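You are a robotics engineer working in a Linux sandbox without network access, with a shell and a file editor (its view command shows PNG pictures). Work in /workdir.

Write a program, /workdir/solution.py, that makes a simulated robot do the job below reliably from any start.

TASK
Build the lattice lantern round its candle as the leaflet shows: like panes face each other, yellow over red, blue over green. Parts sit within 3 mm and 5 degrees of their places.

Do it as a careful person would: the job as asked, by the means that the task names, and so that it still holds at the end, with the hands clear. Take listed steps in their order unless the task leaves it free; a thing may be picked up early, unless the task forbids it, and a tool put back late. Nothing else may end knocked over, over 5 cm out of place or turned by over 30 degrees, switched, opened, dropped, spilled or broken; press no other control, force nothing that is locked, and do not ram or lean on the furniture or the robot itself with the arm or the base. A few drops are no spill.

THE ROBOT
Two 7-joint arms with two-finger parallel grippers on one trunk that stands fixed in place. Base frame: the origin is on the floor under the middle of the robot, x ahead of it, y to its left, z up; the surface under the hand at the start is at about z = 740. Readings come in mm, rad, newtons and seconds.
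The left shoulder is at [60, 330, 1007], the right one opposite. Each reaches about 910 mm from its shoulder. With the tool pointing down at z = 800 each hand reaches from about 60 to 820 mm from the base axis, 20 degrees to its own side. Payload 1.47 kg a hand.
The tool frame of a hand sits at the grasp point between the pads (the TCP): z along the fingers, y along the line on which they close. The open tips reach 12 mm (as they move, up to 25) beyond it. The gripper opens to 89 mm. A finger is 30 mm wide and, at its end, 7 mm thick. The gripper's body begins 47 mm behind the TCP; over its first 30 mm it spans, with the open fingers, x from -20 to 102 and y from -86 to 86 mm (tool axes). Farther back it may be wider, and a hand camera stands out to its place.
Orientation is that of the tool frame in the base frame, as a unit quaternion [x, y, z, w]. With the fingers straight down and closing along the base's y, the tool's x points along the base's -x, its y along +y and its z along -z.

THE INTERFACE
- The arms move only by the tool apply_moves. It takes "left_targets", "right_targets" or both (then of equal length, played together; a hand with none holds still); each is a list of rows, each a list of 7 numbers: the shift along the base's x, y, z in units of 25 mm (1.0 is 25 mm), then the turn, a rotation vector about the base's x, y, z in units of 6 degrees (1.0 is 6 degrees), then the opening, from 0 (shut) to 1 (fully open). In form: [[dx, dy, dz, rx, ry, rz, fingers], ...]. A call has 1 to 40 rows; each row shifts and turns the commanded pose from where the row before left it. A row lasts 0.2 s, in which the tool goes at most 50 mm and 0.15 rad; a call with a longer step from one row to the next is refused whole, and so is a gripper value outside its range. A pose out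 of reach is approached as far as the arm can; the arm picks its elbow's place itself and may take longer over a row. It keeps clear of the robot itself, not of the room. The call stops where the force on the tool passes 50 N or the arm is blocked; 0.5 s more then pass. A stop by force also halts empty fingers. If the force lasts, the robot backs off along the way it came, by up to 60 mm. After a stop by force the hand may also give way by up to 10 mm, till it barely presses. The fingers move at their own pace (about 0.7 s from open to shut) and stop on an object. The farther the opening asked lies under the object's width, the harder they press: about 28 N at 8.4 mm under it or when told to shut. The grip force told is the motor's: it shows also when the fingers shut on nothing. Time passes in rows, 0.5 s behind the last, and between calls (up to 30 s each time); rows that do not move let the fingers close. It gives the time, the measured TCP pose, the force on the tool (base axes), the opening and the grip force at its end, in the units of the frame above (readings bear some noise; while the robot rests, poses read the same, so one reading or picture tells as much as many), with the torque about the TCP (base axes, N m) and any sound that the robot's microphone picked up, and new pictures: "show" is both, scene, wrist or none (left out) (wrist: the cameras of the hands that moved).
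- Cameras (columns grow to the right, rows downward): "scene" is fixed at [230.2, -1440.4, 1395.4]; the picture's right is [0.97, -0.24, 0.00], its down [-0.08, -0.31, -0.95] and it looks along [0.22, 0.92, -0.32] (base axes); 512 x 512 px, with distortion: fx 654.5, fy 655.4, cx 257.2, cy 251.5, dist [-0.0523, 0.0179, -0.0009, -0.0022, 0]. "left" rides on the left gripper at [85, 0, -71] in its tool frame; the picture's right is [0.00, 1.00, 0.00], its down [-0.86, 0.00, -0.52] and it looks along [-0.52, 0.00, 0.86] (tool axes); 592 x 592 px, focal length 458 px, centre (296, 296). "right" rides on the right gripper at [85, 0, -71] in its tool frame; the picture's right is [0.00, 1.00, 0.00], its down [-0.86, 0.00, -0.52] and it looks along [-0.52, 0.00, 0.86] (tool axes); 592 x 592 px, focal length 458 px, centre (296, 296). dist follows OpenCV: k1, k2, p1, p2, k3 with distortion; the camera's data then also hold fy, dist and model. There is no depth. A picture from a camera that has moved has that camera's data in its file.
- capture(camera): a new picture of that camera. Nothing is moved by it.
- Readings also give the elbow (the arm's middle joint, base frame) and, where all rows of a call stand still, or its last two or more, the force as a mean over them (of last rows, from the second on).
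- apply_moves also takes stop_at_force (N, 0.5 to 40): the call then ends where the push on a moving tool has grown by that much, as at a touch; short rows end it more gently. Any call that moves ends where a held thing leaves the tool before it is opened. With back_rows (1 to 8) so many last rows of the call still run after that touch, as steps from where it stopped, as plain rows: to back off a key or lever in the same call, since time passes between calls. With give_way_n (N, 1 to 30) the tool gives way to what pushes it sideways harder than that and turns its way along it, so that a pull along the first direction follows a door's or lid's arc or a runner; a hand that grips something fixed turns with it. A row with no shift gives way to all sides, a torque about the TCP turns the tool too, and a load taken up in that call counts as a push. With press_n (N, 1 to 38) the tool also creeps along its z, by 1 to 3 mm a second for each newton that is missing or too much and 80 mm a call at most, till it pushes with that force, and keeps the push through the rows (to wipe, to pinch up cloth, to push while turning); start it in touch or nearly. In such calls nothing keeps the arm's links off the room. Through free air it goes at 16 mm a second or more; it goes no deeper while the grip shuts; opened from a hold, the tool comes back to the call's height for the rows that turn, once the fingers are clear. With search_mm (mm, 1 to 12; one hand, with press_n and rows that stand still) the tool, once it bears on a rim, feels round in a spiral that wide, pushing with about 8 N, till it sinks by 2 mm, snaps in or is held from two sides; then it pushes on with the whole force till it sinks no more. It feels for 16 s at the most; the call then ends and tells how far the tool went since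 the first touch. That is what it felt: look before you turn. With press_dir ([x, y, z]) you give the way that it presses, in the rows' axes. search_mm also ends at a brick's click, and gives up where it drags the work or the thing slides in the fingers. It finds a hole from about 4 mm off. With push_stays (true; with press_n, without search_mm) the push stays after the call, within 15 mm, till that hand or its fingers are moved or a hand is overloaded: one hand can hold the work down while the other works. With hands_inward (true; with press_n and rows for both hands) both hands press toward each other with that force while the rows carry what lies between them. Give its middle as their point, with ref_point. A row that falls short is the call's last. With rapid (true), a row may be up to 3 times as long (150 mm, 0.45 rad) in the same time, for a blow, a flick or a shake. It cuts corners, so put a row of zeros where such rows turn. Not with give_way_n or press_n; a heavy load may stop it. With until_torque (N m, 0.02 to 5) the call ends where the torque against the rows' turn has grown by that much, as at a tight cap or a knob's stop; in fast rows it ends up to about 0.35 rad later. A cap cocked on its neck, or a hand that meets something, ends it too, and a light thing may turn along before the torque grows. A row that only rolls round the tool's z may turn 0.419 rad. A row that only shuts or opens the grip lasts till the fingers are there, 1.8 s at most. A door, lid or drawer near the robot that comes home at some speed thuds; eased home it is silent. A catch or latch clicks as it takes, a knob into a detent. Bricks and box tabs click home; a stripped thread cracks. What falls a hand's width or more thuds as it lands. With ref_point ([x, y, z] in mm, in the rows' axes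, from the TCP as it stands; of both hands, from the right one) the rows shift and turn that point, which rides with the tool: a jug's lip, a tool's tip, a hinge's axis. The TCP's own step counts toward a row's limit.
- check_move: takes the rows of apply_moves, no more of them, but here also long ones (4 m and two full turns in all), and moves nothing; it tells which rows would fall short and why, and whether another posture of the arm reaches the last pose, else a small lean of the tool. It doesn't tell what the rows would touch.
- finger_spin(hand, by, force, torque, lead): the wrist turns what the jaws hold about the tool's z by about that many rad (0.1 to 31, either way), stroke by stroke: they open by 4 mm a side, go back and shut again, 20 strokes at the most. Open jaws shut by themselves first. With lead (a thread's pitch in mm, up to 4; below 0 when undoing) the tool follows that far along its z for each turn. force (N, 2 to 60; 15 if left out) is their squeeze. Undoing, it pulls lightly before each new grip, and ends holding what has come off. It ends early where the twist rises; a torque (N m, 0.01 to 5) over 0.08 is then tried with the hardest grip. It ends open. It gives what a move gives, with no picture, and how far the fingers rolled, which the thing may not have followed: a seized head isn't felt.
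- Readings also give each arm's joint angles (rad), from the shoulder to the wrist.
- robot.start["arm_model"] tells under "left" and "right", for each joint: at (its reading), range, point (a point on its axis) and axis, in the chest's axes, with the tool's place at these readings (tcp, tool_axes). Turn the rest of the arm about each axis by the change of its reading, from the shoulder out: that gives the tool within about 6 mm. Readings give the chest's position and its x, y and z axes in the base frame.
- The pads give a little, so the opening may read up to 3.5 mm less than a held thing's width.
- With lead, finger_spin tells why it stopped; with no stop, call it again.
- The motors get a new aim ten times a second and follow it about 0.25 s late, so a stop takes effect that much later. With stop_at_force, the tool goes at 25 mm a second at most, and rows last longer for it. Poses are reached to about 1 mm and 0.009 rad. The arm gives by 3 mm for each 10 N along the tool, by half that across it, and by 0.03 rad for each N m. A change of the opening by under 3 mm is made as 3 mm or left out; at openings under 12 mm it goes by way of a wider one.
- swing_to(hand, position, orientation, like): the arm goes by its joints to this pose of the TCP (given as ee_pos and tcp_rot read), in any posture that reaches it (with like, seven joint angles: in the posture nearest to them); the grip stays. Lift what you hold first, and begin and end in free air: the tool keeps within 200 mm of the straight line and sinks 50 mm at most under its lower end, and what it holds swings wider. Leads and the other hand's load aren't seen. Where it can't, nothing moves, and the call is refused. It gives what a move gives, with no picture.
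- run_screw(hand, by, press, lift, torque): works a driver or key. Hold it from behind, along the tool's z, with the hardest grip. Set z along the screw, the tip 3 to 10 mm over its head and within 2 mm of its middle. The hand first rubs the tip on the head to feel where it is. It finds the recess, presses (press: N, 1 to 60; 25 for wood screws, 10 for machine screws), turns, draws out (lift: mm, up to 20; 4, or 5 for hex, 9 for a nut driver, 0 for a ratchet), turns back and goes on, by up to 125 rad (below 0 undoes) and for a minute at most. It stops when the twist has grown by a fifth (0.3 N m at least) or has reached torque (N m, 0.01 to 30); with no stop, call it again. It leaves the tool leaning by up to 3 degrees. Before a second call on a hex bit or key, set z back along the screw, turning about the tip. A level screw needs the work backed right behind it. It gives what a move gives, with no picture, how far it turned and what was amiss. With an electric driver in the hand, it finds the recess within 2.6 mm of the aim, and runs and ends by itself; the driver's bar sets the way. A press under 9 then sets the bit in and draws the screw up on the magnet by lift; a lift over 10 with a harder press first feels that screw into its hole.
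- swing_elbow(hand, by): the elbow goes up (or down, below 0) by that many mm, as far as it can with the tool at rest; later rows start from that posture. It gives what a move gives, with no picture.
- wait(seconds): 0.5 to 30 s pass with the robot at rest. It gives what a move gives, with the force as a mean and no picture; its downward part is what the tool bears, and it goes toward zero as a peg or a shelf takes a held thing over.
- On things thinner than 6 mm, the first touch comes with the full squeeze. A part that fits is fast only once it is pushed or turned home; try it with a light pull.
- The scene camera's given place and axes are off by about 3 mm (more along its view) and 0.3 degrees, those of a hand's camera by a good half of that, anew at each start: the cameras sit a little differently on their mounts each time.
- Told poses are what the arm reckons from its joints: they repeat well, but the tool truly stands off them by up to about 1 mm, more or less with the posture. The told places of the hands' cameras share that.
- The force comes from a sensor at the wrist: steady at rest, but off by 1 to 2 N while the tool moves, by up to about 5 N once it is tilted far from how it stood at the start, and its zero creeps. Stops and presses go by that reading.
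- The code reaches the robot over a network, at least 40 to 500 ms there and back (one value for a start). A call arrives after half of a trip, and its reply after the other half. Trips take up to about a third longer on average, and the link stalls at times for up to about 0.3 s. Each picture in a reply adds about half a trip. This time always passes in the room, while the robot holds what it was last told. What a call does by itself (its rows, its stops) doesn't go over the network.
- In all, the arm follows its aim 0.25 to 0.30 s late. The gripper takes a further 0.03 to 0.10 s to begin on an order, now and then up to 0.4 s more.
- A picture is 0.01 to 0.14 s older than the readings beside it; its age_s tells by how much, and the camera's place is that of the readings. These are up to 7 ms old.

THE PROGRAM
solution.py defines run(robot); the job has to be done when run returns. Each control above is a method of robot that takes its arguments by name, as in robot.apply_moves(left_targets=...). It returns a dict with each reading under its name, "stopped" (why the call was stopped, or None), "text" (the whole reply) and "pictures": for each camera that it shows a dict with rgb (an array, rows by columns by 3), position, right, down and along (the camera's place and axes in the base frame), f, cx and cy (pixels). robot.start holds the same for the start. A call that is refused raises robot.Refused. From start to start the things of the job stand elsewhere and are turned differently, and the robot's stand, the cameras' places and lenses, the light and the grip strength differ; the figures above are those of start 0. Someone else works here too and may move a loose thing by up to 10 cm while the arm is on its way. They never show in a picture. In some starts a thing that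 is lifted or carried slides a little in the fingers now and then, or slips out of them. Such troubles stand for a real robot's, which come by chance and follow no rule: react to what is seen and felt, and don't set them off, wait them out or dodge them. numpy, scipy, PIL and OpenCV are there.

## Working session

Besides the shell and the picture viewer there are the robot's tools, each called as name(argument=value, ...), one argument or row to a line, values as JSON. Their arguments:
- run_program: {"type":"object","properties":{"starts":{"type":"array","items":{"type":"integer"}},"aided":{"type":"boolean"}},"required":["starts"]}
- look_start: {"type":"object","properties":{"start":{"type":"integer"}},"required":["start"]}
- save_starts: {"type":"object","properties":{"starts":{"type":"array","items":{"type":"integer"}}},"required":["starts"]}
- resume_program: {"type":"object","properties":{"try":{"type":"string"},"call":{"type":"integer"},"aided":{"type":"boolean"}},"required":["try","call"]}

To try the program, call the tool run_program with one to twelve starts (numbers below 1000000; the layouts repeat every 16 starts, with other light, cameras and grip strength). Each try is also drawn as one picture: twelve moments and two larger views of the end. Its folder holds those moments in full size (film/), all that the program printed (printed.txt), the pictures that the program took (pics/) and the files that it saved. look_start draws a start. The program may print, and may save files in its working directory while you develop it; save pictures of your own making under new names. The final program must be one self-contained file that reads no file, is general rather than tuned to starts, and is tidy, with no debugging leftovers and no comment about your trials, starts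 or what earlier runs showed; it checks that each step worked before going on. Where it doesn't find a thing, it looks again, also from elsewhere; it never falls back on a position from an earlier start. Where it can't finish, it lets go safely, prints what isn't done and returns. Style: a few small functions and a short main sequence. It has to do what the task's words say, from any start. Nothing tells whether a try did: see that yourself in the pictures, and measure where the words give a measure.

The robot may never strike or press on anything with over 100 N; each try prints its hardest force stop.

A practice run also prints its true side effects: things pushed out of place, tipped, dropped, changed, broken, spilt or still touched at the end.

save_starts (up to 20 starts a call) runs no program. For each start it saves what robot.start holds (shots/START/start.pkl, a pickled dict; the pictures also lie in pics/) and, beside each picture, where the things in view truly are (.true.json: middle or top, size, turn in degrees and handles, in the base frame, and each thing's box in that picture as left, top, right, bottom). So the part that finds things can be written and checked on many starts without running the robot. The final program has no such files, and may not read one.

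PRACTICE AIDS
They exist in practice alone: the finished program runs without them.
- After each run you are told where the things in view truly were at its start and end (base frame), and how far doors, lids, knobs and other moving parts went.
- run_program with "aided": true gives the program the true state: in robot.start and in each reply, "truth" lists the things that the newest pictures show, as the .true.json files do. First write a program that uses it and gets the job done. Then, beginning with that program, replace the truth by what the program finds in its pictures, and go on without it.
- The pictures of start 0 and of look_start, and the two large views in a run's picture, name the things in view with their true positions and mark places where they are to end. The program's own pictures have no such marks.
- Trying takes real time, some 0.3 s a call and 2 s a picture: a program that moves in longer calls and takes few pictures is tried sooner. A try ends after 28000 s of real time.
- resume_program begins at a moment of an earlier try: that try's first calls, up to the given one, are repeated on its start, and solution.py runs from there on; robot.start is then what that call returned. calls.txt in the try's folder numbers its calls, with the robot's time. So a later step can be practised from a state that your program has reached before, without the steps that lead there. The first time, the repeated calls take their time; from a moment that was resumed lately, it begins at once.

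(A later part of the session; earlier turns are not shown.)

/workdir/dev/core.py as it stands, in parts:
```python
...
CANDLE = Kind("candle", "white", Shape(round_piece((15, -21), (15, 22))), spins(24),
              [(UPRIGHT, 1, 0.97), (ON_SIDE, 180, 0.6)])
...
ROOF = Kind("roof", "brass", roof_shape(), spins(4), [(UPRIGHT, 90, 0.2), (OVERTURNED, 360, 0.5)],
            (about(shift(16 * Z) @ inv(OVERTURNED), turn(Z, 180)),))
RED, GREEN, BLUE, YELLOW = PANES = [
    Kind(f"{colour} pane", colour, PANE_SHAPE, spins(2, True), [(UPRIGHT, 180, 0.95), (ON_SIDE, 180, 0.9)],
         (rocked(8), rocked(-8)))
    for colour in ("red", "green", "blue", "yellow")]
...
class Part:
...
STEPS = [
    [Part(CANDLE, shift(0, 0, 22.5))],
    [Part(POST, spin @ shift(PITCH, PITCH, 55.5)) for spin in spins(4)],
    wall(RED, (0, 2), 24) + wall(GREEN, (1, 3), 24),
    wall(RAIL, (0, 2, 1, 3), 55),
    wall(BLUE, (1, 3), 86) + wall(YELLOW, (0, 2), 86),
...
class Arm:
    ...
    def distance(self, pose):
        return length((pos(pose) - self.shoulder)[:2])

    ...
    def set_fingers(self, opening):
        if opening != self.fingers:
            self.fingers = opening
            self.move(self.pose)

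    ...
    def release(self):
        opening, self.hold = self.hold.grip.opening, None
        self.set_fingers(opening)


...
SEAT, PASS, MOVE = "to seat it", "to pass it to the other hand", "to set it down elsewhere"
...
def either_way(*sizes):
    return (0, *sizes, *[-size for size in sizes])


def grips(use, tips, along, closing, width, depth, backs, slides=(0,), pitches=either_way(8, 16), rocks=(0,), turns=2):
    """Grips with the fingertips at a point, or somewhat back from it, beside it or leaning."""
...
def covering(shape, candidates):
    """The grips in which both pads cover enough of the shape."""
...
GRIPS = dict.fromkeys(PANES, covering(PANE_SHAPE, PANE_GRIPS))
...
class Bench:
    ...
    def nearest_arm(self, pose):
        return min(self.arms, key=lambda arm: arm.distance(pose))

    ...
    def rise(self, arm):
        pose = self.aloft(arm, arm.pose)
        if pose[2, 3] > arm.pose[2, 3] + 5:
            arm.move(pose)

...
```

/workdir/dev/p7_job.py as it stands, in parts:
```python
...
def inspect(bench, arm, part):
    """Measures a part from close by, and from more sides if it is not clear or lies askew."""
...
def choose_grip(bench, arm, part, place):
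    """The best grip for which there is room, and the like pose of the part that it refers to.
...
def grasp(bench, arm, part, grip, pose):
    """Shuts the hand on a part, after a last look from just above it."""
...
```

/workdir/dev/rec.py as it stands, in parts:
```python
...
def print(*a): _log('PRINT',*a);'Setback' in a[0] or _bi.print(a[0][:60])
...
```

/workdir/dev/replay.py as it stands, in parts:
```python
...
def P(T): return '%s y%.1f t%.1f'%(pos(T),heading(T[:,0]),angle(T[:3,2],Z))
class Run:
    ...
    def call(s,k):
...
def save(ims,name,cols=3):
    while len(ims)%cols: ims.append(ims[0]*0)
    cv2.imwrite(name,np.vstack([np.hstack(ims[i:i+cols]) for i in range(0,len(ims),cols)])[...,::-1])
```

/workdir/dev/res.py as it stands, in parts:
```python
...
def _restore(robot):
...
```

```bash
cd /workdir && ls runs | tail -8; ls runs/025_start49 | head -20; sed -n 1,60p dev/replay.py; head -5 runs/025_start49/calls.txt
```

```text
025_start56
025_start58
025_start59
025_start60
025_start61
025_start63
026_start49
027_start49
calls.txt
film
film.png
out.txt
pics
printed.txt
rec.pkl
solution.py
import os,sys,glob,pickle,types
os.environ['OPENBLAS_NUM_THREADS']='1'
sys.path.insert(0,'/workdir/dev')
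from core import *
import core
np.set_printoptions(suppress=True,precision=1,linewidth=200)
KINDS={k.name:k for k in [BASE,CANDLE,POST,RAIL,FRAME,ROOF,STAND,RACK,*PANES]}
def P(T): return '%s y%.1f t%.1f'%(pos(T),heading(T[:,0]),angle(T[:3,2],Z))
class Run:
    def __init__(s,d):
        s.d=d=glob.glob('/workdir/runs/'+d)[0]
        r=pickle.load(open(d+'/rec.pkl','rb'));s.vs=r['views'];s.calls=r['calls']
        s.cams={k:types.SimpleNamespace(told_mount=v[0],mount=v[1],table_tint=v[2],offset=v[3] if v[3] is not None and np.ndim(v[3])==1 else np.zeros(3),side=k) for k,v in r['cams'].items()}
        s.pics=sorted([p for p in glob.glob(d+'/pics/*.png')+glob.glob(d+'/pics/*.jpg') if not os.path.basename(p).startswith('000')],key=lambda p:int(os.path.basename(p).split('_')[0]))
        s.pics=s.pics[-len(s.vs):]
    def view(s,i,hands=None):
        m=s.vs[i];cam=s.cams[m['side']];T=m['tool']@cam.told_mount
        pic=dict(rgb=cv2.imread(s.pics[i])[...,::-1].copy(),position=pos(T),right=T[:3,0],down=T[:3,1],along=T[:3,2],f=m['focal'],cx=m['centre'][0]+.5,cy=m['centre'][1]+.5)
        v=View(pic,cam,hands if hands is not None else hand_bulk(88.8,88.8).at(m['tool']));v.idx=i;return v
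    def dec(s,a):
        if isinstance(a,tuple):
            if a[0]=='V': return s.view(a[1],s.dec(a[2]))
            if a[0]=='B': return Boxes(*[np.float64(x) for x in a[1:]])
            if a[0]=='K': return KINDS[a[1]]
            if a[0]=='P': return Part(KINDS[a[1]],a[2].copy())
        if isinstance(a,list): return [s.dec(b) for b in a]
        return a
    def call(s,k):
        name,n,args,st,truth=s.calls[k]
        b=Bench.__new__(Bench)
        for key in st:
            if key=='boards':
                B=s.dec(st[key]);b.board_poses={}
                for K,i,cx in((STAND,0,-112),(RACK,5,-62))[:len(B.middles)]:
                    F=shift(B.middles[i]);F[:3,:3]=B.axes[i].T;b.board_poses[K]=F@shift(-cx,0,-5)
            elif key=='board_poses': b.board_poses={KINDS[k]:v for k,v in st[key].items()}
            else: setattr(b,key,s.dec(st[key]))
        b.failed_grips=[]
        places=[p for step in STEPS for p in step]
        b.seated=[min((q for q in places if q.kind is p.kind),key=lambda q:length(pos(q.pose)-pos(p.pose))) for p in b.seated]
        b.likely=np.ones(MAP_SIZE[::-1],np.float32)
        s.truth=truth
        rb=types.SimpleNamespace(start=pickle.load(open('/workdir/shots/0/start.pkl','rb')));b.arms=[Arm(rb,'left'),Arm(rb,'right')]
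        for a in b.arms: a.pose=a.down_at(a.shoulder+[300,70*a.sign,70],250)
        return b,s.dec(args)
def draw(view,parts,blockers=Boxes(),crop=None,scale=1,colours=[(0,255,0),(255,0,0),(0,0,255),(255,0,255)]):
    im=cv2.resize(view.rgb,None,fx=scale,fy=scale,interpolation=cv2.INTER_CUBIC)
    for j,group in enumerate(parts):
        for p in (group if isinstance(group,list) else [group]):
            t=Trace(view,p.kind.shape,p.kind.colour,inv(view.pose)@p.pose,(blockers(p) if callable(blockers) else blockers)+view.hands,2)
            for o in t.origins: cv2.circle(im,tuple(np.int32(np.round((o+.5)*scale-.5)).tolist()),1,colours[j%4],-1)
    if crop is not None:
        c=np.int32(view.project(np.array([crop[0]]))[0]*scale);h=int(crop[1]*scale)
        im=cv2.getRectSubPix(im,(2*h,2*h),(float(c[0]),float(c[1])))
    return im
def save(ims,name,cols=3):
    while len(ims)%cols: ims.append(ims[0]*0)
    cv2.imwrite(name,np.vstack([np.hstack(ims[i:i+cols]) for i in range(0,len(ims),cols)])[...,::-1])
1 2.5 s swing_to
2 8.4 s swing_to
3 9.6 s apply_moves
4 10.0 s capture
5 12.4 s swing_to
```

```bash
cd /workdir && head -30 runs/025_start49/out.txt | cut -c1-200; grep -n -i "grasp\|force" runs/025_start49/out.txt | head -12 | cut -c1-220; cat dev/creep.py; cat runs/027_start49/printed.txt | tail -20 | cut -c1-200; cat dev/resume.py; cat dev/build.sh
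```

```text
   1     2   swing r [ 359.7 -398.7 1076.5] [0.2 0.2 0.2] [-0.24, -0.58, 0.01, 2.26, 0.0, 1.47, 1.22] [-0.23, -0.58, 0.0, 2.25, 0.0, 1.47, 1.22]
   2     8   swing l [ 430.7  469.6 1050.3] [-0.1 -0.3 -0.2] [-0.32, -0.28, -0.04, 2.1, -0.01, 1.33, -1.9] [-0.36, -0.28, 0.0, 2.09, 0.0, 1.33, -1.92]
   5    12   swing l [ 650.7  469.6 1050.3] [ 0.7 -0.1 -0.8] [-0.24, 0.49, 0.01, 1.14, -0.01, 1.51, -1.66] [-0.23, 0.49, 0.0, 1.15, 0.0, 1.51, -1.66]
   8    17   swing l [ 690.7  319.6 1050.3] [ 0.  -0.3 -0.4] [0.02, 0.62, 0.0, 0.94, -0.0, 1.58, 0.0] [0.02, 0.62, 0.0, 0.94, 0.0, 1.58, 0.0]
  11    23   swing l [ 650.7  129.6 1050.3] [-0.1  0.1  0.4] [0.32, 0.58, 0.01, 1.0, -0.01, 1.56, 1.92] [0.33, 0.57, 0.0, 1.01, 0.0, 1.56, 1.92]
  38    64 parts #0 19 base [610.4 154.  767. ] y42.8 t0.0 top(424,-247,753|0) roo(513,474,757|0) pos(611,503,821|0) pos(613,446,816|0) pos(613,392,822|0) pos(612,335,820|0) can(496,308,771|0) blu(606
  50   104 calib right off [-3.   1.5  0.4] [ 0.4  1.8 -0. ] [-0.02, 0.01, 0.02] [610.4 154.  768. ] y43.1 t0.0 [0.73, 0.68, 0.75, 0.73] ERR [-2.6 -0.   0.5] 0 tilt0
  63   130 calib left off [-2.2 -0.1 -0. ] [ 1.1 -0.6 -0.4] [0.02, 0.17, -0.02] [610.4 154.  768. ] y43.1 t0.0 [0.74, 0.76, 0.76, 0.77] ERR [-2.6 -0.   0.5] 0 tilt0
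  63   130 parts #1 19 base [610.5 154.1 768.1] y43.0 t0.0 top(422,-246,757|0) roo(510,472,759|0) pos(607,503,819|0) pos(608,447,819|0) pos(609,335,819|0) pos(609,391,819|0) can(493,310,773|0) blu(606
  72   147  measure #2 base [610.5 153.9 768.1] y43.0 t0.0 d0.3 s0.75 ERR [-2.5 -0.1  0.6] 0 tilt0
  77   169  last look #3 [610.4 154.  768.2] y-136.9 t0.0 s0.67 ERR [-2.6  0.   0.7] 0 tilt0
  80   176  grasped left op 38.9 cost 0 depth 7.5 use set  lean 0 roll 181
  82   185  feel False above goal 0.0
  84   190   ! apply l [542.7  81.2 793.7] F [ 0.1 -0.2 -6.1] op 38.9 []
  84   190  feel True above goal 7.7
  87   196  put down [540.  80. 768.] y-137.0 t0.0
  97   216  measure #4 base [539.8  81.5 768.1] y-136.9 t0.0 d1.5 s0.75 ERR [-2.2  0.5  0.6] 0 tilt0
  97   216 ===== candle [ 0.   0.  22.5]
 106   234  measure #5 candle [493.5 310.1 772. ] y0.2 t0.0 d0.7 s0.78 
 111   248  last look #6 [493.6 309.9 772. ] y165.2 t0.0 s0.63 
 114   256  grasped left op 30.0 cost 0 depth 30.0 use seat lean 0 roll 168
 116   260  weight 0.7 candle
 119   264  held #7 [-0.3 -0.1 -0.4] [-0.1 -0.4 -0. ] s0.57 
 119   264  lantern #8 True [ 0.1 -0.1  0. ] [-0.  0. -0.] [0.76] ERR [-2.1  0.4  0.6] 0 tilt0
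 123   272  held #9 [-0.1  0.   0.5] [-0.  -0.4 -0. ] s0.56 
 123   272  lantern #10 True [-0.3  0.2  0. ] [-0.   0.   0.1] [0.64] ERR [-2.5  0.6  0.6] 0 tilt0
 125   277   ! apply l [543.1  81.2 807.7] F [0.1 0.  0.5] op 30.0 []
 125   277  feel True above goal 0.0
 127   281 ===== check
 141   308  lantern #11 True [ 0.2 -0.1  0. ] [-0.  0.  0.] [0.71] ERR [-2.2  0.6  0.6] 0 tilt0
12:  80   176  grasped left op 38.9 cost 0 depth 7.5 use set  lean 0 roll 181
21: 114   256  grasped left op 30.0 cost 0 depth 30.0 use seat lean 0 roll 168
36: 158   351  grasped left op 20.0 cost 0 depth 42.0 use seat lean 0 roll 180
47: 190   420  grasped left op 20.0 cost 0 depth 42.0 use seat lean 0 roll 175
58: 222   485  grasped left op 20.0 cost 0 depth 42.0 use seat lean 0 roll 169
69: 254   552  grasped left op 20.0 cost 0 depth 42.0 use seat lean 0 roll 163
92: 308   668  grasped right op 4.1 cost 0 depth 19.0 use seat lean 0 roll 99
104: 339   742  grasped right op 4.1 cost 0 depth 19.0 use seat lean 0 roll 110
116: 370   812  grasped right op 4.1 cost 0 depth 19.0 use seat lean 0 roll 100
128: 401   881  grasped right op 4.1 cost 0 depth 19.0 use seat lean 0 roll 108
136: 462  1026  grasped left op 68.9 cost 36 depth 3.2 use pass lean 0 roll 78
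147: 527  1177   ! apply l [400.2 148.8 769.4] F [-0.4  0.1  3.9] op 10.8 ['stops so far: 1, the hardest at 50 N', 'stopped in row 1 (left hand): the force on the tool passed its limit at 50 N (the readings are from afte
_sf=Arm.set_fingers;_U=[14]
def _f(s,o): _sf(s,69-_U[0] if o==55 else o)
Arm.set_fingers=_f
def run(robot):
    b=_restore(robot);place=[p for s in STEPS for p in s if p not in b.seated][0]
    part=[p for p in b.loose if p.kind is GREEN][0]
    for side,u in((0,14),(0,3),(1,14),(1,3),(0,3),(0,14)):
        arm=b.arms[side];_U[0]=u;b.failed_grips=[]
        try:
            inspect(b,arm,part);c=choose_grip(b,arm,part,place);grasp(b,arm,part,*c);s=arm.pose;arm.move(lifted(s,12),step=6);out=[]
            for k in range(5):
                v=b.look(arm);T=v.tool@arm.hold.pose;T=fit([v],GREEN,T,v.tool@shift(18*Z),[.1,.5,3,.3,2,.3],Boxes(),(6,4,2))
                d=robot.wait(seconds=12);out.append((round(float(pos(inv(v.tool)@T)[2]),1),arm.opening,d[arm.side+'_grasp_force']))
            _log('CREEP',side,u,out);arm.move(lifted(s,1),step=4)
        except Setback as e: _log('CREEP',side,u,e)
        if arm.hold: arm.release()
        b.rise(arm)

TypeError: Value after * must be an iterable, not NoneType

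# resume.py RUN CALL [stop_after_n_more_seated] -> res.py (use: build.sh res.py)
from replay import *
import base64,zlib
r=Run(sys.argv[1]);n=int(sys.argv[2]);st=[c for c in r.calls if c[1]<=n][-1][3]
more=int(sys.argv[3]) if len(sys.argv)>3 else 1
cams={k:(c.told_mount,c.mount,c.table_tint,c.offset) for k,c in r.cams.items()}
open('res.py','w').write('''
import pickle,base64,zlib
_st,_cams=pickle.loads(zlib.decompress(base64.b64decode(%r)))
_K={k.name:k for k in [BASE,CANDLE,POST,RAIL,FRAME,ROOF,STAND,RACK,*PANES]}
def _restore(robot):
    robot.start=robot.apply_moves(left_targets=[[0]*6+[1]]*3,right_targets=[[0]*6+[1]]*3,show='wrist')
    for s in('left','right'): robot.start['pictures'].setdefault(s,None);robot.start['pictures'][s]=robot.start['pictures'][s] or robot.capture(camera=s)['pictures'][s]
    b=Bench(robot)
    for a in b.arms:
        t,m,a.table_tint,a.offset=_cams[a.side];a.mount=a.told_mount@inv(t)@m;a.pose=shift(a.offset)@a.pose
    b.base=Part(BASE,_st['base'][2]);b.leaflet=Boxes(*[np.float64(x) for x in _st['leaflet'][1:]])
    b.board_poses={_K[k]:v for k,v in _st['board_poses'].items()}
    pl=[p for s in STEPS for p in s]
    b.seated=[min((q for q in pl if q.kind.name==p[1]),key=lambda q:length(pos(q.pose)-pos(p[2]))) for p in _st['seated']]
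    views=b.survey();(b.table,b.bare),b.leaflet=find_table(views),find_leaflet(views);b.likely=ramp(b.table,-50,40);b.find_parts(views)
    return b
def run(robot):
    b=_restore(robot);n=len(b.seated)
    for step in STEPS:
        if len(b.seated)<n+%d and any(p not in b.seated for p in step): persist(b,do_step,step)
'''%(base64.b64encode(zlib.compress(pickle.dumps((st,cams)))),more))
#!/bin/bash
# build.sh [clean|extra files]
cd /workdir/dev; cat p[1-7]_*.py > core.py
if [ "$1" = clean ]; then cp core.py ../solution.py; else cat core.py "$@" rec.py > ../solution.py; fi
python3 -c "import time;t=time.time();import core;print('ok',round(time.time()-t,1))"; wc -l ../solution.py
```

```bash
cd /workdir/dev && cat > squeeze.py <<'E'
def run(robot):
    b=_restore(robot);place=[p for s in STEPS for p in s if p not in b.seated][0]
    for kind in (ROOF,GREEN):
        part=[p for p in b.loose if p.kind is kind][0];arm=b.nearest_arm(part.pose);b.failed_grips=[]
        try:
            inspect(b,arm,part);c=choose_grip(b,arm,part,None if kind is ROOF else place);grasp(b,arm,part,*c);out=[]
            for u in (14,25,200):
                arm.set_fingers(max(0,c[0].width-u));d=robot.wait(seconds=1);out.append((u,d[arm.side+'_opening'],d[arm.side+'_grasp_force']))
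            print('SQUEEZE',kind.name,arm.side,out)
        except Setback as e: print('SQUEEZE',e)
        if arm.hold: arm.release()
        b.rise(arm)
E
python3 resume.py 025_start49 406 && bash build.sh res.py squeeze.py
```

```text
ok 1.2
1790 ../solution.py
```

resume_program(
  try="025_start49",
  call=406,
)

```text
start 49: the program ran to its end; ended at 1065 s after 88 calls; force stops 0; side effects: none; picture: runs/028_start49/film.png
truly, at the start (base frame, mm): lantern base middle [613.0, 154.0, 758.0], turned -47.0 degrees; grooved post middle [609.0, 503.0, 818.0], turned -89.0 degrees; grooved post middle [610.0, 447.0, 818.0], turned -89.0 degrees; grooved post middle [611.0, 391.0, 818.0], turned -89.0 degrees; grooved post middle [612.0, 335.0, 818.0], turned -89.0 degrees; red pane middle [568.0, -213.0, 774.0], turned -86.0 degrees; yellow pane middle [561.0, -103.0, 774.0], turned -86.0 degrees; cross rail middle [354.0, 525.0, 757.0], turned 124.0 degrees; green pane middle [641.0, -98.0, 774.0], turned -86.0 degrees; blue pane middle [608.0, -210.0, 774.0], turned -86.0 degrees; cross rail middle [667.0, 355.0, 746.0], turned -89.0 degrees; red pane middle [601.0, -100.0, 774.0], turned -86.0 degrees; yellow pane middle [648.0, -207.0, 774.0], turned -86.0 degrees; cross rail middle [439.0, 384.0, 757.0], turned 19.0 degrees; green pane middle [528.0, -215.0, 774.0], turned -86.0 degrees; blue pane middle [521.0, -106.0, 774.0], turned -86.0 degrees
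truly, at the end (base frame, mm): lantern base middle [542.0, 81.0, 758.0], turned -47.0 degrees; grooved post middle [485.0, 83.0, 823.0], turned -137.0 degrees; grooved post middle [544.0, 138.0, 823.0], turned -137.0 degrees; grooved post middle [599.0, 80.0, 823.0], turned -137.0 degrees; grooved post middle [540.0, 25.0, 823.0], turned -138.0 degrees; red pane middle [570.0, 52.0, 792.0], turned -136.0 degrees; yellow pane middle [561.0, -103.0, 774.0], turned -86.0 degrees; cross rail middle [354.0, 525.0, 757.0], turned 124.0 degrees; green pane middle [466.0, 10.0, 742.0], turned -51.0 degrees; blue pane middle [608.0, -210.0, 774.0], turned -86.0 degrees; cross rail middle [667.0, 355.0, 746.0], turned -89.0 degrees; red pane middle [515.0, 112.0, 792.0], turned -137.0 degrees; yellow pane middle [648.0, -207.0, 774.0], turned -86.0 degrees; cross rail middle [439.0, 384.0, 757.0], turned 19.0 degrees; green pane middle [572.0, 109.0, 792.0], turned 133.0 degrees; blue pane middle [521.0, -106.0, 774.0], turned -86.0 degrees
SQUEEZE
SQUEEZE
```

```bash
cd /workdir && cat runs/028_start49/printed.txt | tail -5; grep -a "SQUEEZE\|grasped" runs/028_start49/out.txt | cut -c1-250; grep -n "print" dev/rec.py | head
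```

```text
SQUEEZE
SQUEEZE
  56  1006  grasped left op 21.6 cost 0 depth 23.5 use seat lean 0 roll 193
  60  1013 PRINT SQUEEZE roof left [(14, 21.6, 19.8), (25, 21.6, 19.8), (200, 21.6, 19.7)]
  81  1052  grasped left op 68.9 cost 41 depth 3.2 use pass lean 5 roll 80
  86  1060 PRINT SQUEEZE green pane left [(14, 68.9, 19.7), (25, 68.9, 20.1), (200, 68.9, 19.9)]
5:np.set_printoptions(suppress=True,precision=1,linewidth=200)
7:def _log(*a): _bi.print('%4d %5.0f'%(_S['n'],_S['clock']),*a,file=_F,flush=True)
8:def print(*a): _log('PRINT',*a);'Setback' in a[0] or _bi.print(a[0][:60])
89:    except Exception: _log(_tb.format_exc());_bi.print(_tb.format_exc()[-60:])
```

```bash
cd /workdir; cd dev && python3 resume.py 025_start51 180 && bash build.sh res.py
```

```text
ok 1.1
1778 ../solution.py
```

resume_program(
  try="025_start51",
  call=180,
)

```text
start 51: the program ran to its end; ended at 738 s after 223 calls; force stops 0; side effects: none; picture: runs/029_start51/film.png
truly, at the start (base frame, mm): lantern base middle [645.0, -8.0, 758.0], turned -149.0 degrees; grooved post middle [722.0, 349.0, 818.0], turned -90.0 degrees; grooved post middle [722.0, 293.0, 818.0], turned -90.0 degrees; grooved post middle [722.0, 237.0, 818.0], turned -90.0 degrees; grooved post middle [722.0, 181.0, 818.0], turned -90.0 degrees; red pane middle [657.0, -391.0, 774.0], turned -100.0 degrees; yellow pane middle [675.0, -282.0, 774.0], turned -100.0 degrees; cross rail middle [542.0, 167.0, 757.0], turned 149.0 degrees; green pane middle [754.0, -296.0, 774.0], turned -100.0 degrees; blue pane middle [696.0, -397.0, 774.0], turned -100.0 degrees; cross rail middle [637.0, 125.0, 746.0], turned -179.0 degrees; red pane middle [715.0, -289.0, 774.0], turned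 -100.0 degrees; yellow pane middle [735.0, -404.0, 774.0], turned -100.0 degrees; cross rail middle [456.0, 152.0, 755.0], turned -12.0 degrees; green pane middle [617.0, -384.0, 774.0], turned -100.0 degrees; blue pane middle [636.0, -275.0, 774.0], turned -100.0 degrees
truly, at the end (base frame, mm): lantern base middle [602.0, 1.0, 758.0], turned -149.0 degrees; grooved post middle [722.0, 349.0, 818.0], turned -90.0 degrees; grooved post middle [722.0, 293.0, 818.0], turned -90.0 degrees; grooved post middle [722.0, 237.0, 818.0], turned -90.0 degrees; grooved post middle [722.0, 181.0, 818.0], turned -90.0 degrees; red pane middle [657.0, -391.0, 774.0], turned -100.0 degrees; yellow pane middle [675.0, -282.0, 774.0], turned -100.0 degrees; cross rail middle [542.0, 167.0, 757.0], turned 149.0 degrees; green pane middle [754.0, -296.0, 774.0], turned -100.0 degrees; blue pane middle [696.0, -397.0, 774.0], turned -100.0 degrees; cross rail middle [637.0, 125.0, 746.0], turned -179.0 degrees; red pane middle [715.0, -289.0, 774.0], turned -100.0 degrees; yellow pane middle [735.0, -404.0, 774.0], turned -100.0 degrees; cross rail middle [456.0, 152.0, 755.0], turned -12.0 degrees; green pane middle [617.0, -384.0, 774.0], turned -100.0 degrees; blue pane middle [636.0, -275.0, 774.0], turned -100.0 degrees
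```

```bash
cd /workdir && grep -av "swing" runs/029_start51/out.txt | cut -c1-150 | head -60
```

```text
  38   431 parts #0 19 base [600.3  -0.8 767.8] y30.6 t0.0 top(528,-376,758|0) roo(590,392,757|13) pos(721,180,819|0) pos(721,348,819|0) pos(721,236,8
  38   431 ===== candle [ 0.   0.  22.5]
  47   461  measure #1 candle [ 726.6 -546.1  762.6] y126.6 t80.6 d13.1 s0.44 
  56   472  measure #2 candle [ 725.2 -544.3  766.5] y142.1 t90.0 d9.1 s0.47 
  56   472 PRINT Setback: the candle is not where it was seen.
  94   526 parts #3 19 base [600.3  -0.7 767.9] y30.6 t0.0 top(528,-377,758|0) roo(589,392,757|13) pos(721,180,818|0) pos(721,236,818|0) pos(721,292,8
  94   526 ===== candle [ 0.   0.  22.5]
 103   550  measure #4 candle [ 731.2 -668.2  759.8] y94.0 t86.0 d13.3 s0.45 
 112   561  measure #5 candle [ 723.6 -660.6  763. ] y34.9 t94.6 d3.0 s0.46 
 112   561 PRINT Setback: the candle is not where it was seen.
 150   613 parts #6 19 base [600.5  -0.7 768. ] y30.7 t0.0 top(529,-377,757|0) roo(589,392,757|13) pos(721,180,819|0) pos(721,236,819|0) pos(721,292,8
 150   613 ===== candle [ 0.   0.  22.5]
 160   647  measure #7 candle [634.5   8.  784.6] y11.6 t85.9 d1.0 s0.70 
 160   647  wick 169
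 160   647  wick 7
 165   654  last look #8 [634.7   8.1 784.6] y11.5 t85.9 s0.64 
 168   659  grasped left op 29.5 cost 16 depth 19.0 use pass lean 4 roll 128
 170   662  weight 1.0 candle
 170   662  offer [540.  90. 950.] -2.5
 185   684  measure #9 candle [538.9  66.  966.7] y6.6 t4.6 d3.6 s0.80 
 190   692  last look #10 [539.   66.1 966.7] y-143.5 t4.6 s0.73 
 193   697  grasped right op 29.5 cost 21 depth 25.0 use seat lean 7 roll 181
 201   710  held #11 [ 0.2  0.1 -0.8] [ 0.   0.2 -0. ] s0.64 
 201   710  lantern #12 True [0.2 0.5 0. ] [-0. -0. -0.] [0.78] 
 205   714  held #13 [-0.1 -0.   0.4] [ 0.  -0.3 -0. ] s0.58 
 205   714  lantern #14 True [-0.4  0.   0. ] [ 0. -0.  0.] [0.65] 
 207   718   ! apply r [604.    2.6 814. ] F [ 0.2 -0.9  0.3] op 29.5 []
 207   718  feel True above goal -0.9
 209   720 ===== check
 223   738  lantern #15 True [ 0.1 -0.2 -0. ] [-0.   0.  -0.1] [0.71] 
 223   738  place #16 candle [-0.2  0.3 -0.5] 0.2
 223   738    ok 0.85
 223   738 cpu 66.363758539
```

View /workdir/runs/029_start51/film.png

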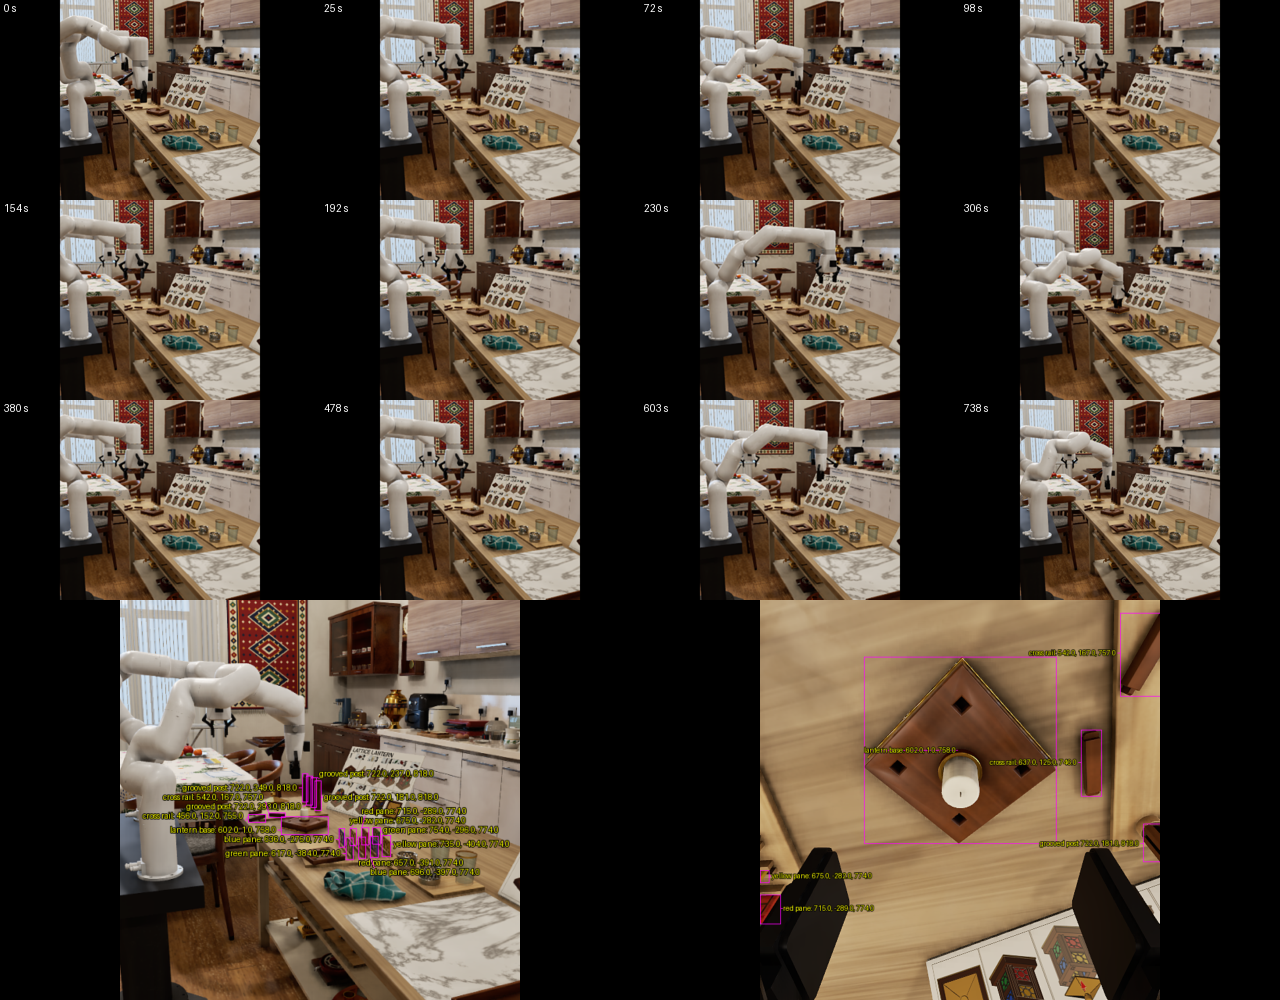

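```bash
cd /workdir; cd dev && python3 resume.py 025_start59 994 && bash build.sh res.py
```

```text
ok 1.4
1778 ../solution.py
```

resume_program(
  try="025_start59",
  call=994,
)

```text
start 59: the program ran to its end; ended at 2000 s after 117 calls; force stops 0; side effects: none; picture: runs/030_start59/film.png
truly, at the start (base frame, mm): lantern base middle [611.0, 30.0, 758.0], turned -29.0 degrees; grooved post middle [722.0, 418.0, 818.0], turned -87.0 degrees; grooved post middle [725.0, 362.0, 818.0], turned -87.0 degrees; grooved post middle [728.0, 306.0, 818.0], turned -87.0 degrees; grooved post middle [731.0, 250.0, 818.0], turned -87.0 degrees; red pane middle [654.0, -298.0, 774.0], turned -97.0 degrees; yellow pane middle [668.0, -189.0, 774.0], turned -97.0 degrees; cross rail middle [500.0, 185.0, 746.0], turned -1.0 degrees; green pane middle [747.0, -199.0, 774.0], turned -97.0 degrees; blue pane middle [694.0, -303.0, 774.0], turned -97.0 degrees; cross rail middle [594.0, 219.0, 757.0], turned -91.0 degrees; red pane middle [707.0, -194.0, 774.0], turned -97.0 degrees; yellow pane middle [734.0, -308.0, 774.0], turned -97.0 degrees; cross rail middle [460.0, 314.0, 747.0], turned -80.0 degrees; green pane middle [615.0, -293.0, 774.0], turned -97.0 degrees; blue pane middle [628.0, -184.0, 774.0], turned -97.0 degrees
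truly, at the end (base frame, mm): lantern base middle [590.0, 10.0, 758.0], turned -29.0 degrees; grooved post middle [535.0, -5.0, 823.0], turned -120.0 degrees; grooved post middle [574.0, 65.0, 823.0], turned -119.0 degrees; grooved post middle [605.0, -45.0, 823.0], turned -120.0 degrees; grooved post middle [645.0, 25.0, 823.0], turned -119.0 degrees; red pane middle [555.0, 30.0, 792.0], turned -119.0 degrees; yellow pane middle [555.0, 30.0, 854.0], turned -120.0 degrees; cross rail middle [555.0, 30.0, 823.0], turned 60.0 degrees; green pane middle [610.0, 45.0, 792.0], turned 151.0 degrees; blue pane middle [610.0, 45.0, 854.0], turned 151.0 degrees; cross rail middle [571.0, -25.0, 823.0], turned -30.0 degrees; red pane middle [625.0, -9.0, 792.0], turned -119.0 degrees; yellow pane middle [625.0, -9.0, 854.0], turned -120.0 degrees; cross rail middle [610.0, 45.0, 823.0], turned -30.0 degrees; green pane middle [570.0, -24.0, 792.0], turned 150.0 degrees; blue pane middle [571.0, -25.0, 854.0], turned 150.0 degrees
```

```bash
cd /workdir && grep -av "swing" runs/030_start59/out.txt | cut -c1-150 | head -40; cd dev && python3 resume.py 025_start58 121 && bash build.sh res.py
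```

```text
  38  1870 parts #0 2 base [590.2  10.8 768.5] y60.5 t0.0 top(582,-17,898|10) roo(583,394,760|0)
  38  1870 ===== top frame [  0.    0.  118.3]
  38  1870  NO GRIP top frame [582.5 -16.9 897.9] y4.9 t10.1
  47  1898  measure #1 top frame [582.4 -17.4 897.4] y4.9 t10.3 d0.7 s0.71 
  47  1898  NO GRIP top frame [582.4 -17.4 897.4] y4.9 t10.3
  56  1911  measure #2 top frame [582.4 -17.3 897.5] y4.9 t10.2 d0.2 s0.71 
  61  1918  last look #3 [582.4 -17.4 897.5] y-175.1 t10.2 s0.68 
  64  1922  grasped right op 24.8 cost 0 depth 12.5 use seat lean 10 roll 204
  66  1925  weight 1.2 top frame
  69  1932  feel False above goal 0.0
  72  1938  put down [480. 130. 759.] y-175.1 t10.2
  72  1938  NO GRIP top frame [480. 130. 759.] y-175.1 t10.2
  82  1952  measure #4 top frame [480.7 130.8 747.1] y-174.2 t0.0 d12.0 s0.76 
  87  1961  last look #5 [480.5 131.  747.2] y95.8 t0.0 s0.63 
  90  1965  grasped left op 24.8 cost 0 depth 12.5 use seat lean 0 roll 124
  92  1969  weight 0.9 top frame
  95  1972  held #6 [ 0.2 -0.1 -0.7] [-0.2  0.1  0. ] s0.52 
  95  1972  lantern #7 True [ 0.2 -0.6 -0. ] [-0.   0.   0.1] [0.6] 
  99  1976  held #8 [ 0. -0.  0.] [0.  0.1 0. ] s0.53 
  99  1976  lantern #9 True [-0.1 -0.1  0. ] [-0.   0.  -0.1] [0.58] 
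 101  1980   ! apply l [570.1 -25.2 904.8] F [-0.4  0.8 -0.6] op 24.8 []
 101  1980  feel True above goal -0.5
 103  1982 ===== check
 117  2000  lantern #10 True [-0.2 -0.  -0. ] [0.  0.  0.2] [0.62] 
 117  2000  place #11 top frame [ 0.1 -0.4 -0.6] 0.2
 117  2000    ok 0.7
 117  2000 cpu 22.41573036
ok 1.4
1778 ../solution.py
```

resume_program(
  try="025_start58",
  call=121,
)

```text
start 58: the program ran to its end; ended at 785 s after 266 calls; force stops 0; side effects: none; picture: runs/031_start58/film.png
truly, at the start (base frame, mm): lantern base middle [684.0, -9.0, 758.0], turned 70.0 degrees; grooved post middle [722.0, 349.0, 818.0], turned -90.0 degrees; grooved post middle [722.0, 293.0, 818.0], turned -90.0 degrees; grooved post middle [722.0, 237.0, 818.0], turned -90.0 degrees; grooved post middle [722.0, 181.0, 818.0], turned -90.0 degrees; red pane middle [680.0, -332.0, 774.0], turned -75.0 degrees; yellow pane middle [652.0, -226.0, 774.0], turned -75.0 degrees; cross rail middle [523.0, 287.0, 757.0], turned -105.0 degrees; green pane middle [729.0, -205.0, 774.0], turned -75.0 degrees; blue pane middle [719.0, -322.0, 774.0], turned -75.0 degrees; cross rail middle [542.0, 149.0, 757.0], turned 88.0 degrees; red pane middle [690.0, -216.0, 774.0], turned -75.0 degrees; yellow pane middle [757.0, -312.0, 774.0], turned -75.0 degrees; cross rail middle [451.0, 402.0, 746.0], turned 76.0 degrees; green pane middle [641.0, -342.0, 774.0], turned -75.0 degrees; blue pane middle [613.0, -236.0, 774.0], turned -75.0 degrees
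truly, at the end (base frame, mm): lantern base middle [599.0, -3.0, 758.0], turned 70.0 degrees; grooved post middle [722.0, 349.0, 818.0], turned -90.0 degrees; grooved post middle [722.0, 293.0, 818.0], turned -90.0 degrees; grooved post middle [722.0, 237.0, 818.0], turned -90.0 degrees; grooved post middle [722.0, 181.0, 818.0], turned -90.0 degrees; red pane middle [680.0, -332.0, 774.0], turned -75.0 degrees; yellow pane middle [652.0, -226.0, 774.0], turned -75.0 degrees; cross rail middle [523.0, 287.0, 757.0], turned -105.0 degrees; green pane middle [729.0, -205.0, 774.0], turned -75.0 degrees; blue pane middle [719.0, -322.0, 774.0], turned -75.0 degrees; cross rail middle [542.0, 149.0, 757.0], turned 88.0 degrees; red pane middle [690.0, -216.0, 774.0], turned -75.0 degrees; yellow pane middle [757.0, -312.0, 774.0], turned -75.0 degrees; cross rail middle [451.0, 402.0, 746.0], turned 76.0 degrees; green pane middle [641.0, -342.0, 774.0], turned -75.0 degrees; blue pane middle [613.0, -236.0, 774.0], turned -75.0 degrees
    ^^^^^^^^^^^^^^^^^^^^^^^^^^^^^^^
RuntimeError: dev abort
```

```bash
cd /workdir; grep -av "swing" runs/031_start58/out.txt | cut -c1-170 | head -40; ls runs/031_start58/pics | head -30
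```

```text
  38   320 parts #0 19 base [600.4  -1.1 768.2] y70.5 t0.0 top(520,-294,756|0) roo(626,322,759|0) pos(724,183,819|0) pos(724,295,819|0) pos(723,351,819|0) pos(724,239,819
  38   320 ===== candle [ 0.   0.  22.5]
  47   346  measure #1 candle [ 734.  -544.9  767.3] y139.3 t81.6 d6.6 s0.46 
  56   358  measure #2 candle [ 731.3 -544.   766.9] y159.8 t90.0 d6.7 s0.47 
  56   358 PRINT Setback: the candle is not where it was seen.
  94   419 parts #3 19 base [600.4  -1.1 768.2] y70.5 t0.0 top(520,-294,756|0) roo(626,322,759|0) pos(724,183,819|0) pos(724,295,819|0) pos(724,239,819|0) pos(723,351,818
  94   419 ===== candle [ 0.   0.  22.5]
  94   419  NO GRIP candle [881.8 258.1 770.5] y136.8 t90.0
 104   459  measure #4 candle [890.9 267.1 750.3] y92.4 t78.8 d24.0 s0.46 
 113   470  measure #5 candle [890.3 267.3 751.2] y93.9 t76.6 d23.0 s0.42 
 113   470 PRINT Setback: the candle is not where it was seen.
 151   526 parts #6 19 base [600.3  -1.  768. ] y70.4 t0.0 top(520,-294,756|0) roo(626,322,759|0) pos(723,184,819|0) pos(723,296,819|0) pos(723,240,819|0) pos(723,351,818
 151   526 ===== candle [ 0.   0.  22.5]
 151   526  NO GRIP candle [830.7  23.1 768. ] y-1.0 t0.0
 161   564  measure #7 candle [834.   30.6 755.7] y150.0 t90.0 d14.8 s0.66 
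 161   564  wick 144
 161   564  wick 5
 161   564  NO GRIP candle [834.   30.6 755.7] y150.0 t90.0
 161   564  NO GRIP candle [834.   30.6 755.7] y150.0 t90.0
 161   564 PRINT Setback: there is no room to take the candle.
 199   624 parts #8 19 base [600.4  -1.  768. ] y70.4 t0.0 top(520,-294,756|0) roo(626,322,759|0) pos(723,184,819|0) pos(723,240,819|0) pos(723,295,820|0) pos(723,351,819
 199   624 ===== candle [ 0.   0.  22.5]
 208   663  measure #9 candle [ 734.5 -545.   766.9] y141.0 t81.4 d9.1 s0.46 
 217   675  measure #10 candle [ 731.1 -544.   766.7] y159.1 t90.0 d8.4 s0.48 
 217   675 PRINT Setback: the candle is not where it was seen.
 255   732 parts #11 19 base [600.3  -1.  768.1] y70.5 t0.0 top(520,-294,756|0) roo(626,322,760|0) pos(723,184,820|0) pos(724,353,817|0) pos(723,295,820|0) pos(716,229,82
 255   732 ===== candle [ 0.   0.  22.5]
 255   732  NO GRIP candle [835.5  32.1 755.9] y-32.5 t93.1
 265   778  measure #12 candle [834.1  30.5 755.5] y150.3 t90.0 d2.1 s0.63 
 265   778  wick 77
 265   778  wick 6
 265   778  NO GRIP candle [834.1  30.5 755.5] y150.3 t90.0
 265   778  NO GRIP candle [834.1  30.5 755.5] y150.3 t90.0
 265   778 PRINT Setback: there is no room to take the candle.
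 266   785 Traceback (most recent call last):
  File "solution.py", line 1648, in persist
    return action(bench, *arguments)
  File "solution.py", line 1623, in do_step
    install(bench, place)
    ~~~~~~~^^^^^^^^^^^^^^
149_left.json
149_left.png
149_right.json
149_right.png
153_left.json
153_left.png
156_left.json
156_left.png
159_left.json
159_left.png
162_left.json
162_left.png
166_left.json
166_left.png
169_left.json
169_left.png
173_right.json
173_right.png
176_right.json
176_right.png
180_right.json
180_right.png
183_right.json
183_right.png
186_right.json
186_right.png
189_right.json
189_right.png
193_right.json
193_right.png
```

```bash
cd /workdir/dev && cat > t40.py <<'E'
from replay import *
r=Run('031_start58');b,a=r.call(7)
print([type(x) for x in a])
vs=[x for x in a if isinstance(x,list) and isinstance(x[0],View)][0]
save([v.rgb for v in vs[:3]],'/workdir/dev/o40.png')
print(b.leaflet.middles,b.leaflet.axes)
E
python3 t40.py
```

```text
[<class 'list'>, <class 'core.Kind'>, <class 'list'>, <class 'core.Boxes'>, <class 'numpy.ndarray'>]
[[947.3   3.1 866.2]] [[[ 0.8 -0.  -0.5]
  [ 0.   1.   0. ]
  [ 0.5 -0.   0.8]]]
```

View /workdir/dev/o40.png

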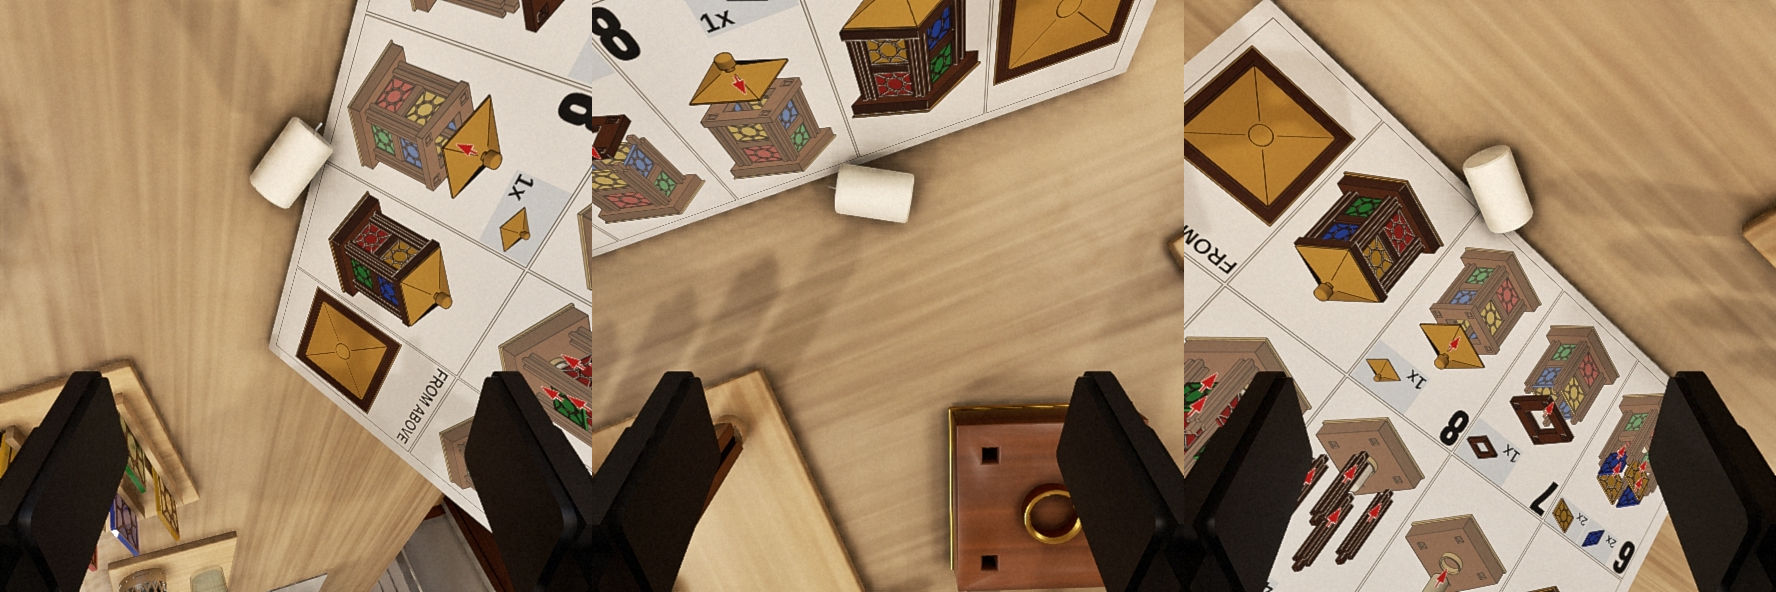

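```bash
cd /workdir/dev && cat > t41.py <<'E'
from replay import *
import time
r=Run('031_start58');b,a=r.call(7)
vs,kind,starts,bl,pose=a
print(P(pose))
part=Part(CANDLE,pose);b.loose=[p for p in b.loose if p.kind is not CANDLE]+[part]
extra=covering(CANDLE.shape,grips(MOVE,(0,-8,0),-Y,X,30,23,(0,),either_way(12,22),either_way(16,28,40)))
print(len(extra))
GRIPS[CANDLE]=GRIPS[CANDLE]+extra
for arm in b.arms:
    t=time.time();c=choose_grip(b,arm,part,None);print(arm.side,arm.distance(pose),c and (c[0].cost,c[0].use,P(c[1]@c[0].tool)),time.time()-t)
E
python3 t41.py
```

```text
[834.   30.6 755.7] y150.0 t90.0
62
left 830.0162700218639 None 0.6000306606292725
right 853.9955257931298 None 0.12532711029052734
```

```bash
cd /workdir; bash dev/build.sh clean; awk 'length>120' solution.py | wc -l; grep -n -i "truth\|open(\|pickle\|debug\|start [0-9]" solution.py; python3 -m pyflakes solution.py 2>&1 | head; md5sum solution.py; df -h /workdir | tail -1; free -m | head -2
```

```text
ok 1.5
1665 ../solution.py
0
python3.13: No module named pyflakes
a286f8dee98657d39af451e3ab13938d  solution.py
/dev/vda        252G   12G   70G  15% /
               total        used        free      shared  buff/cache   available
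Mem:            3984         397        3490          13         347        3587
```

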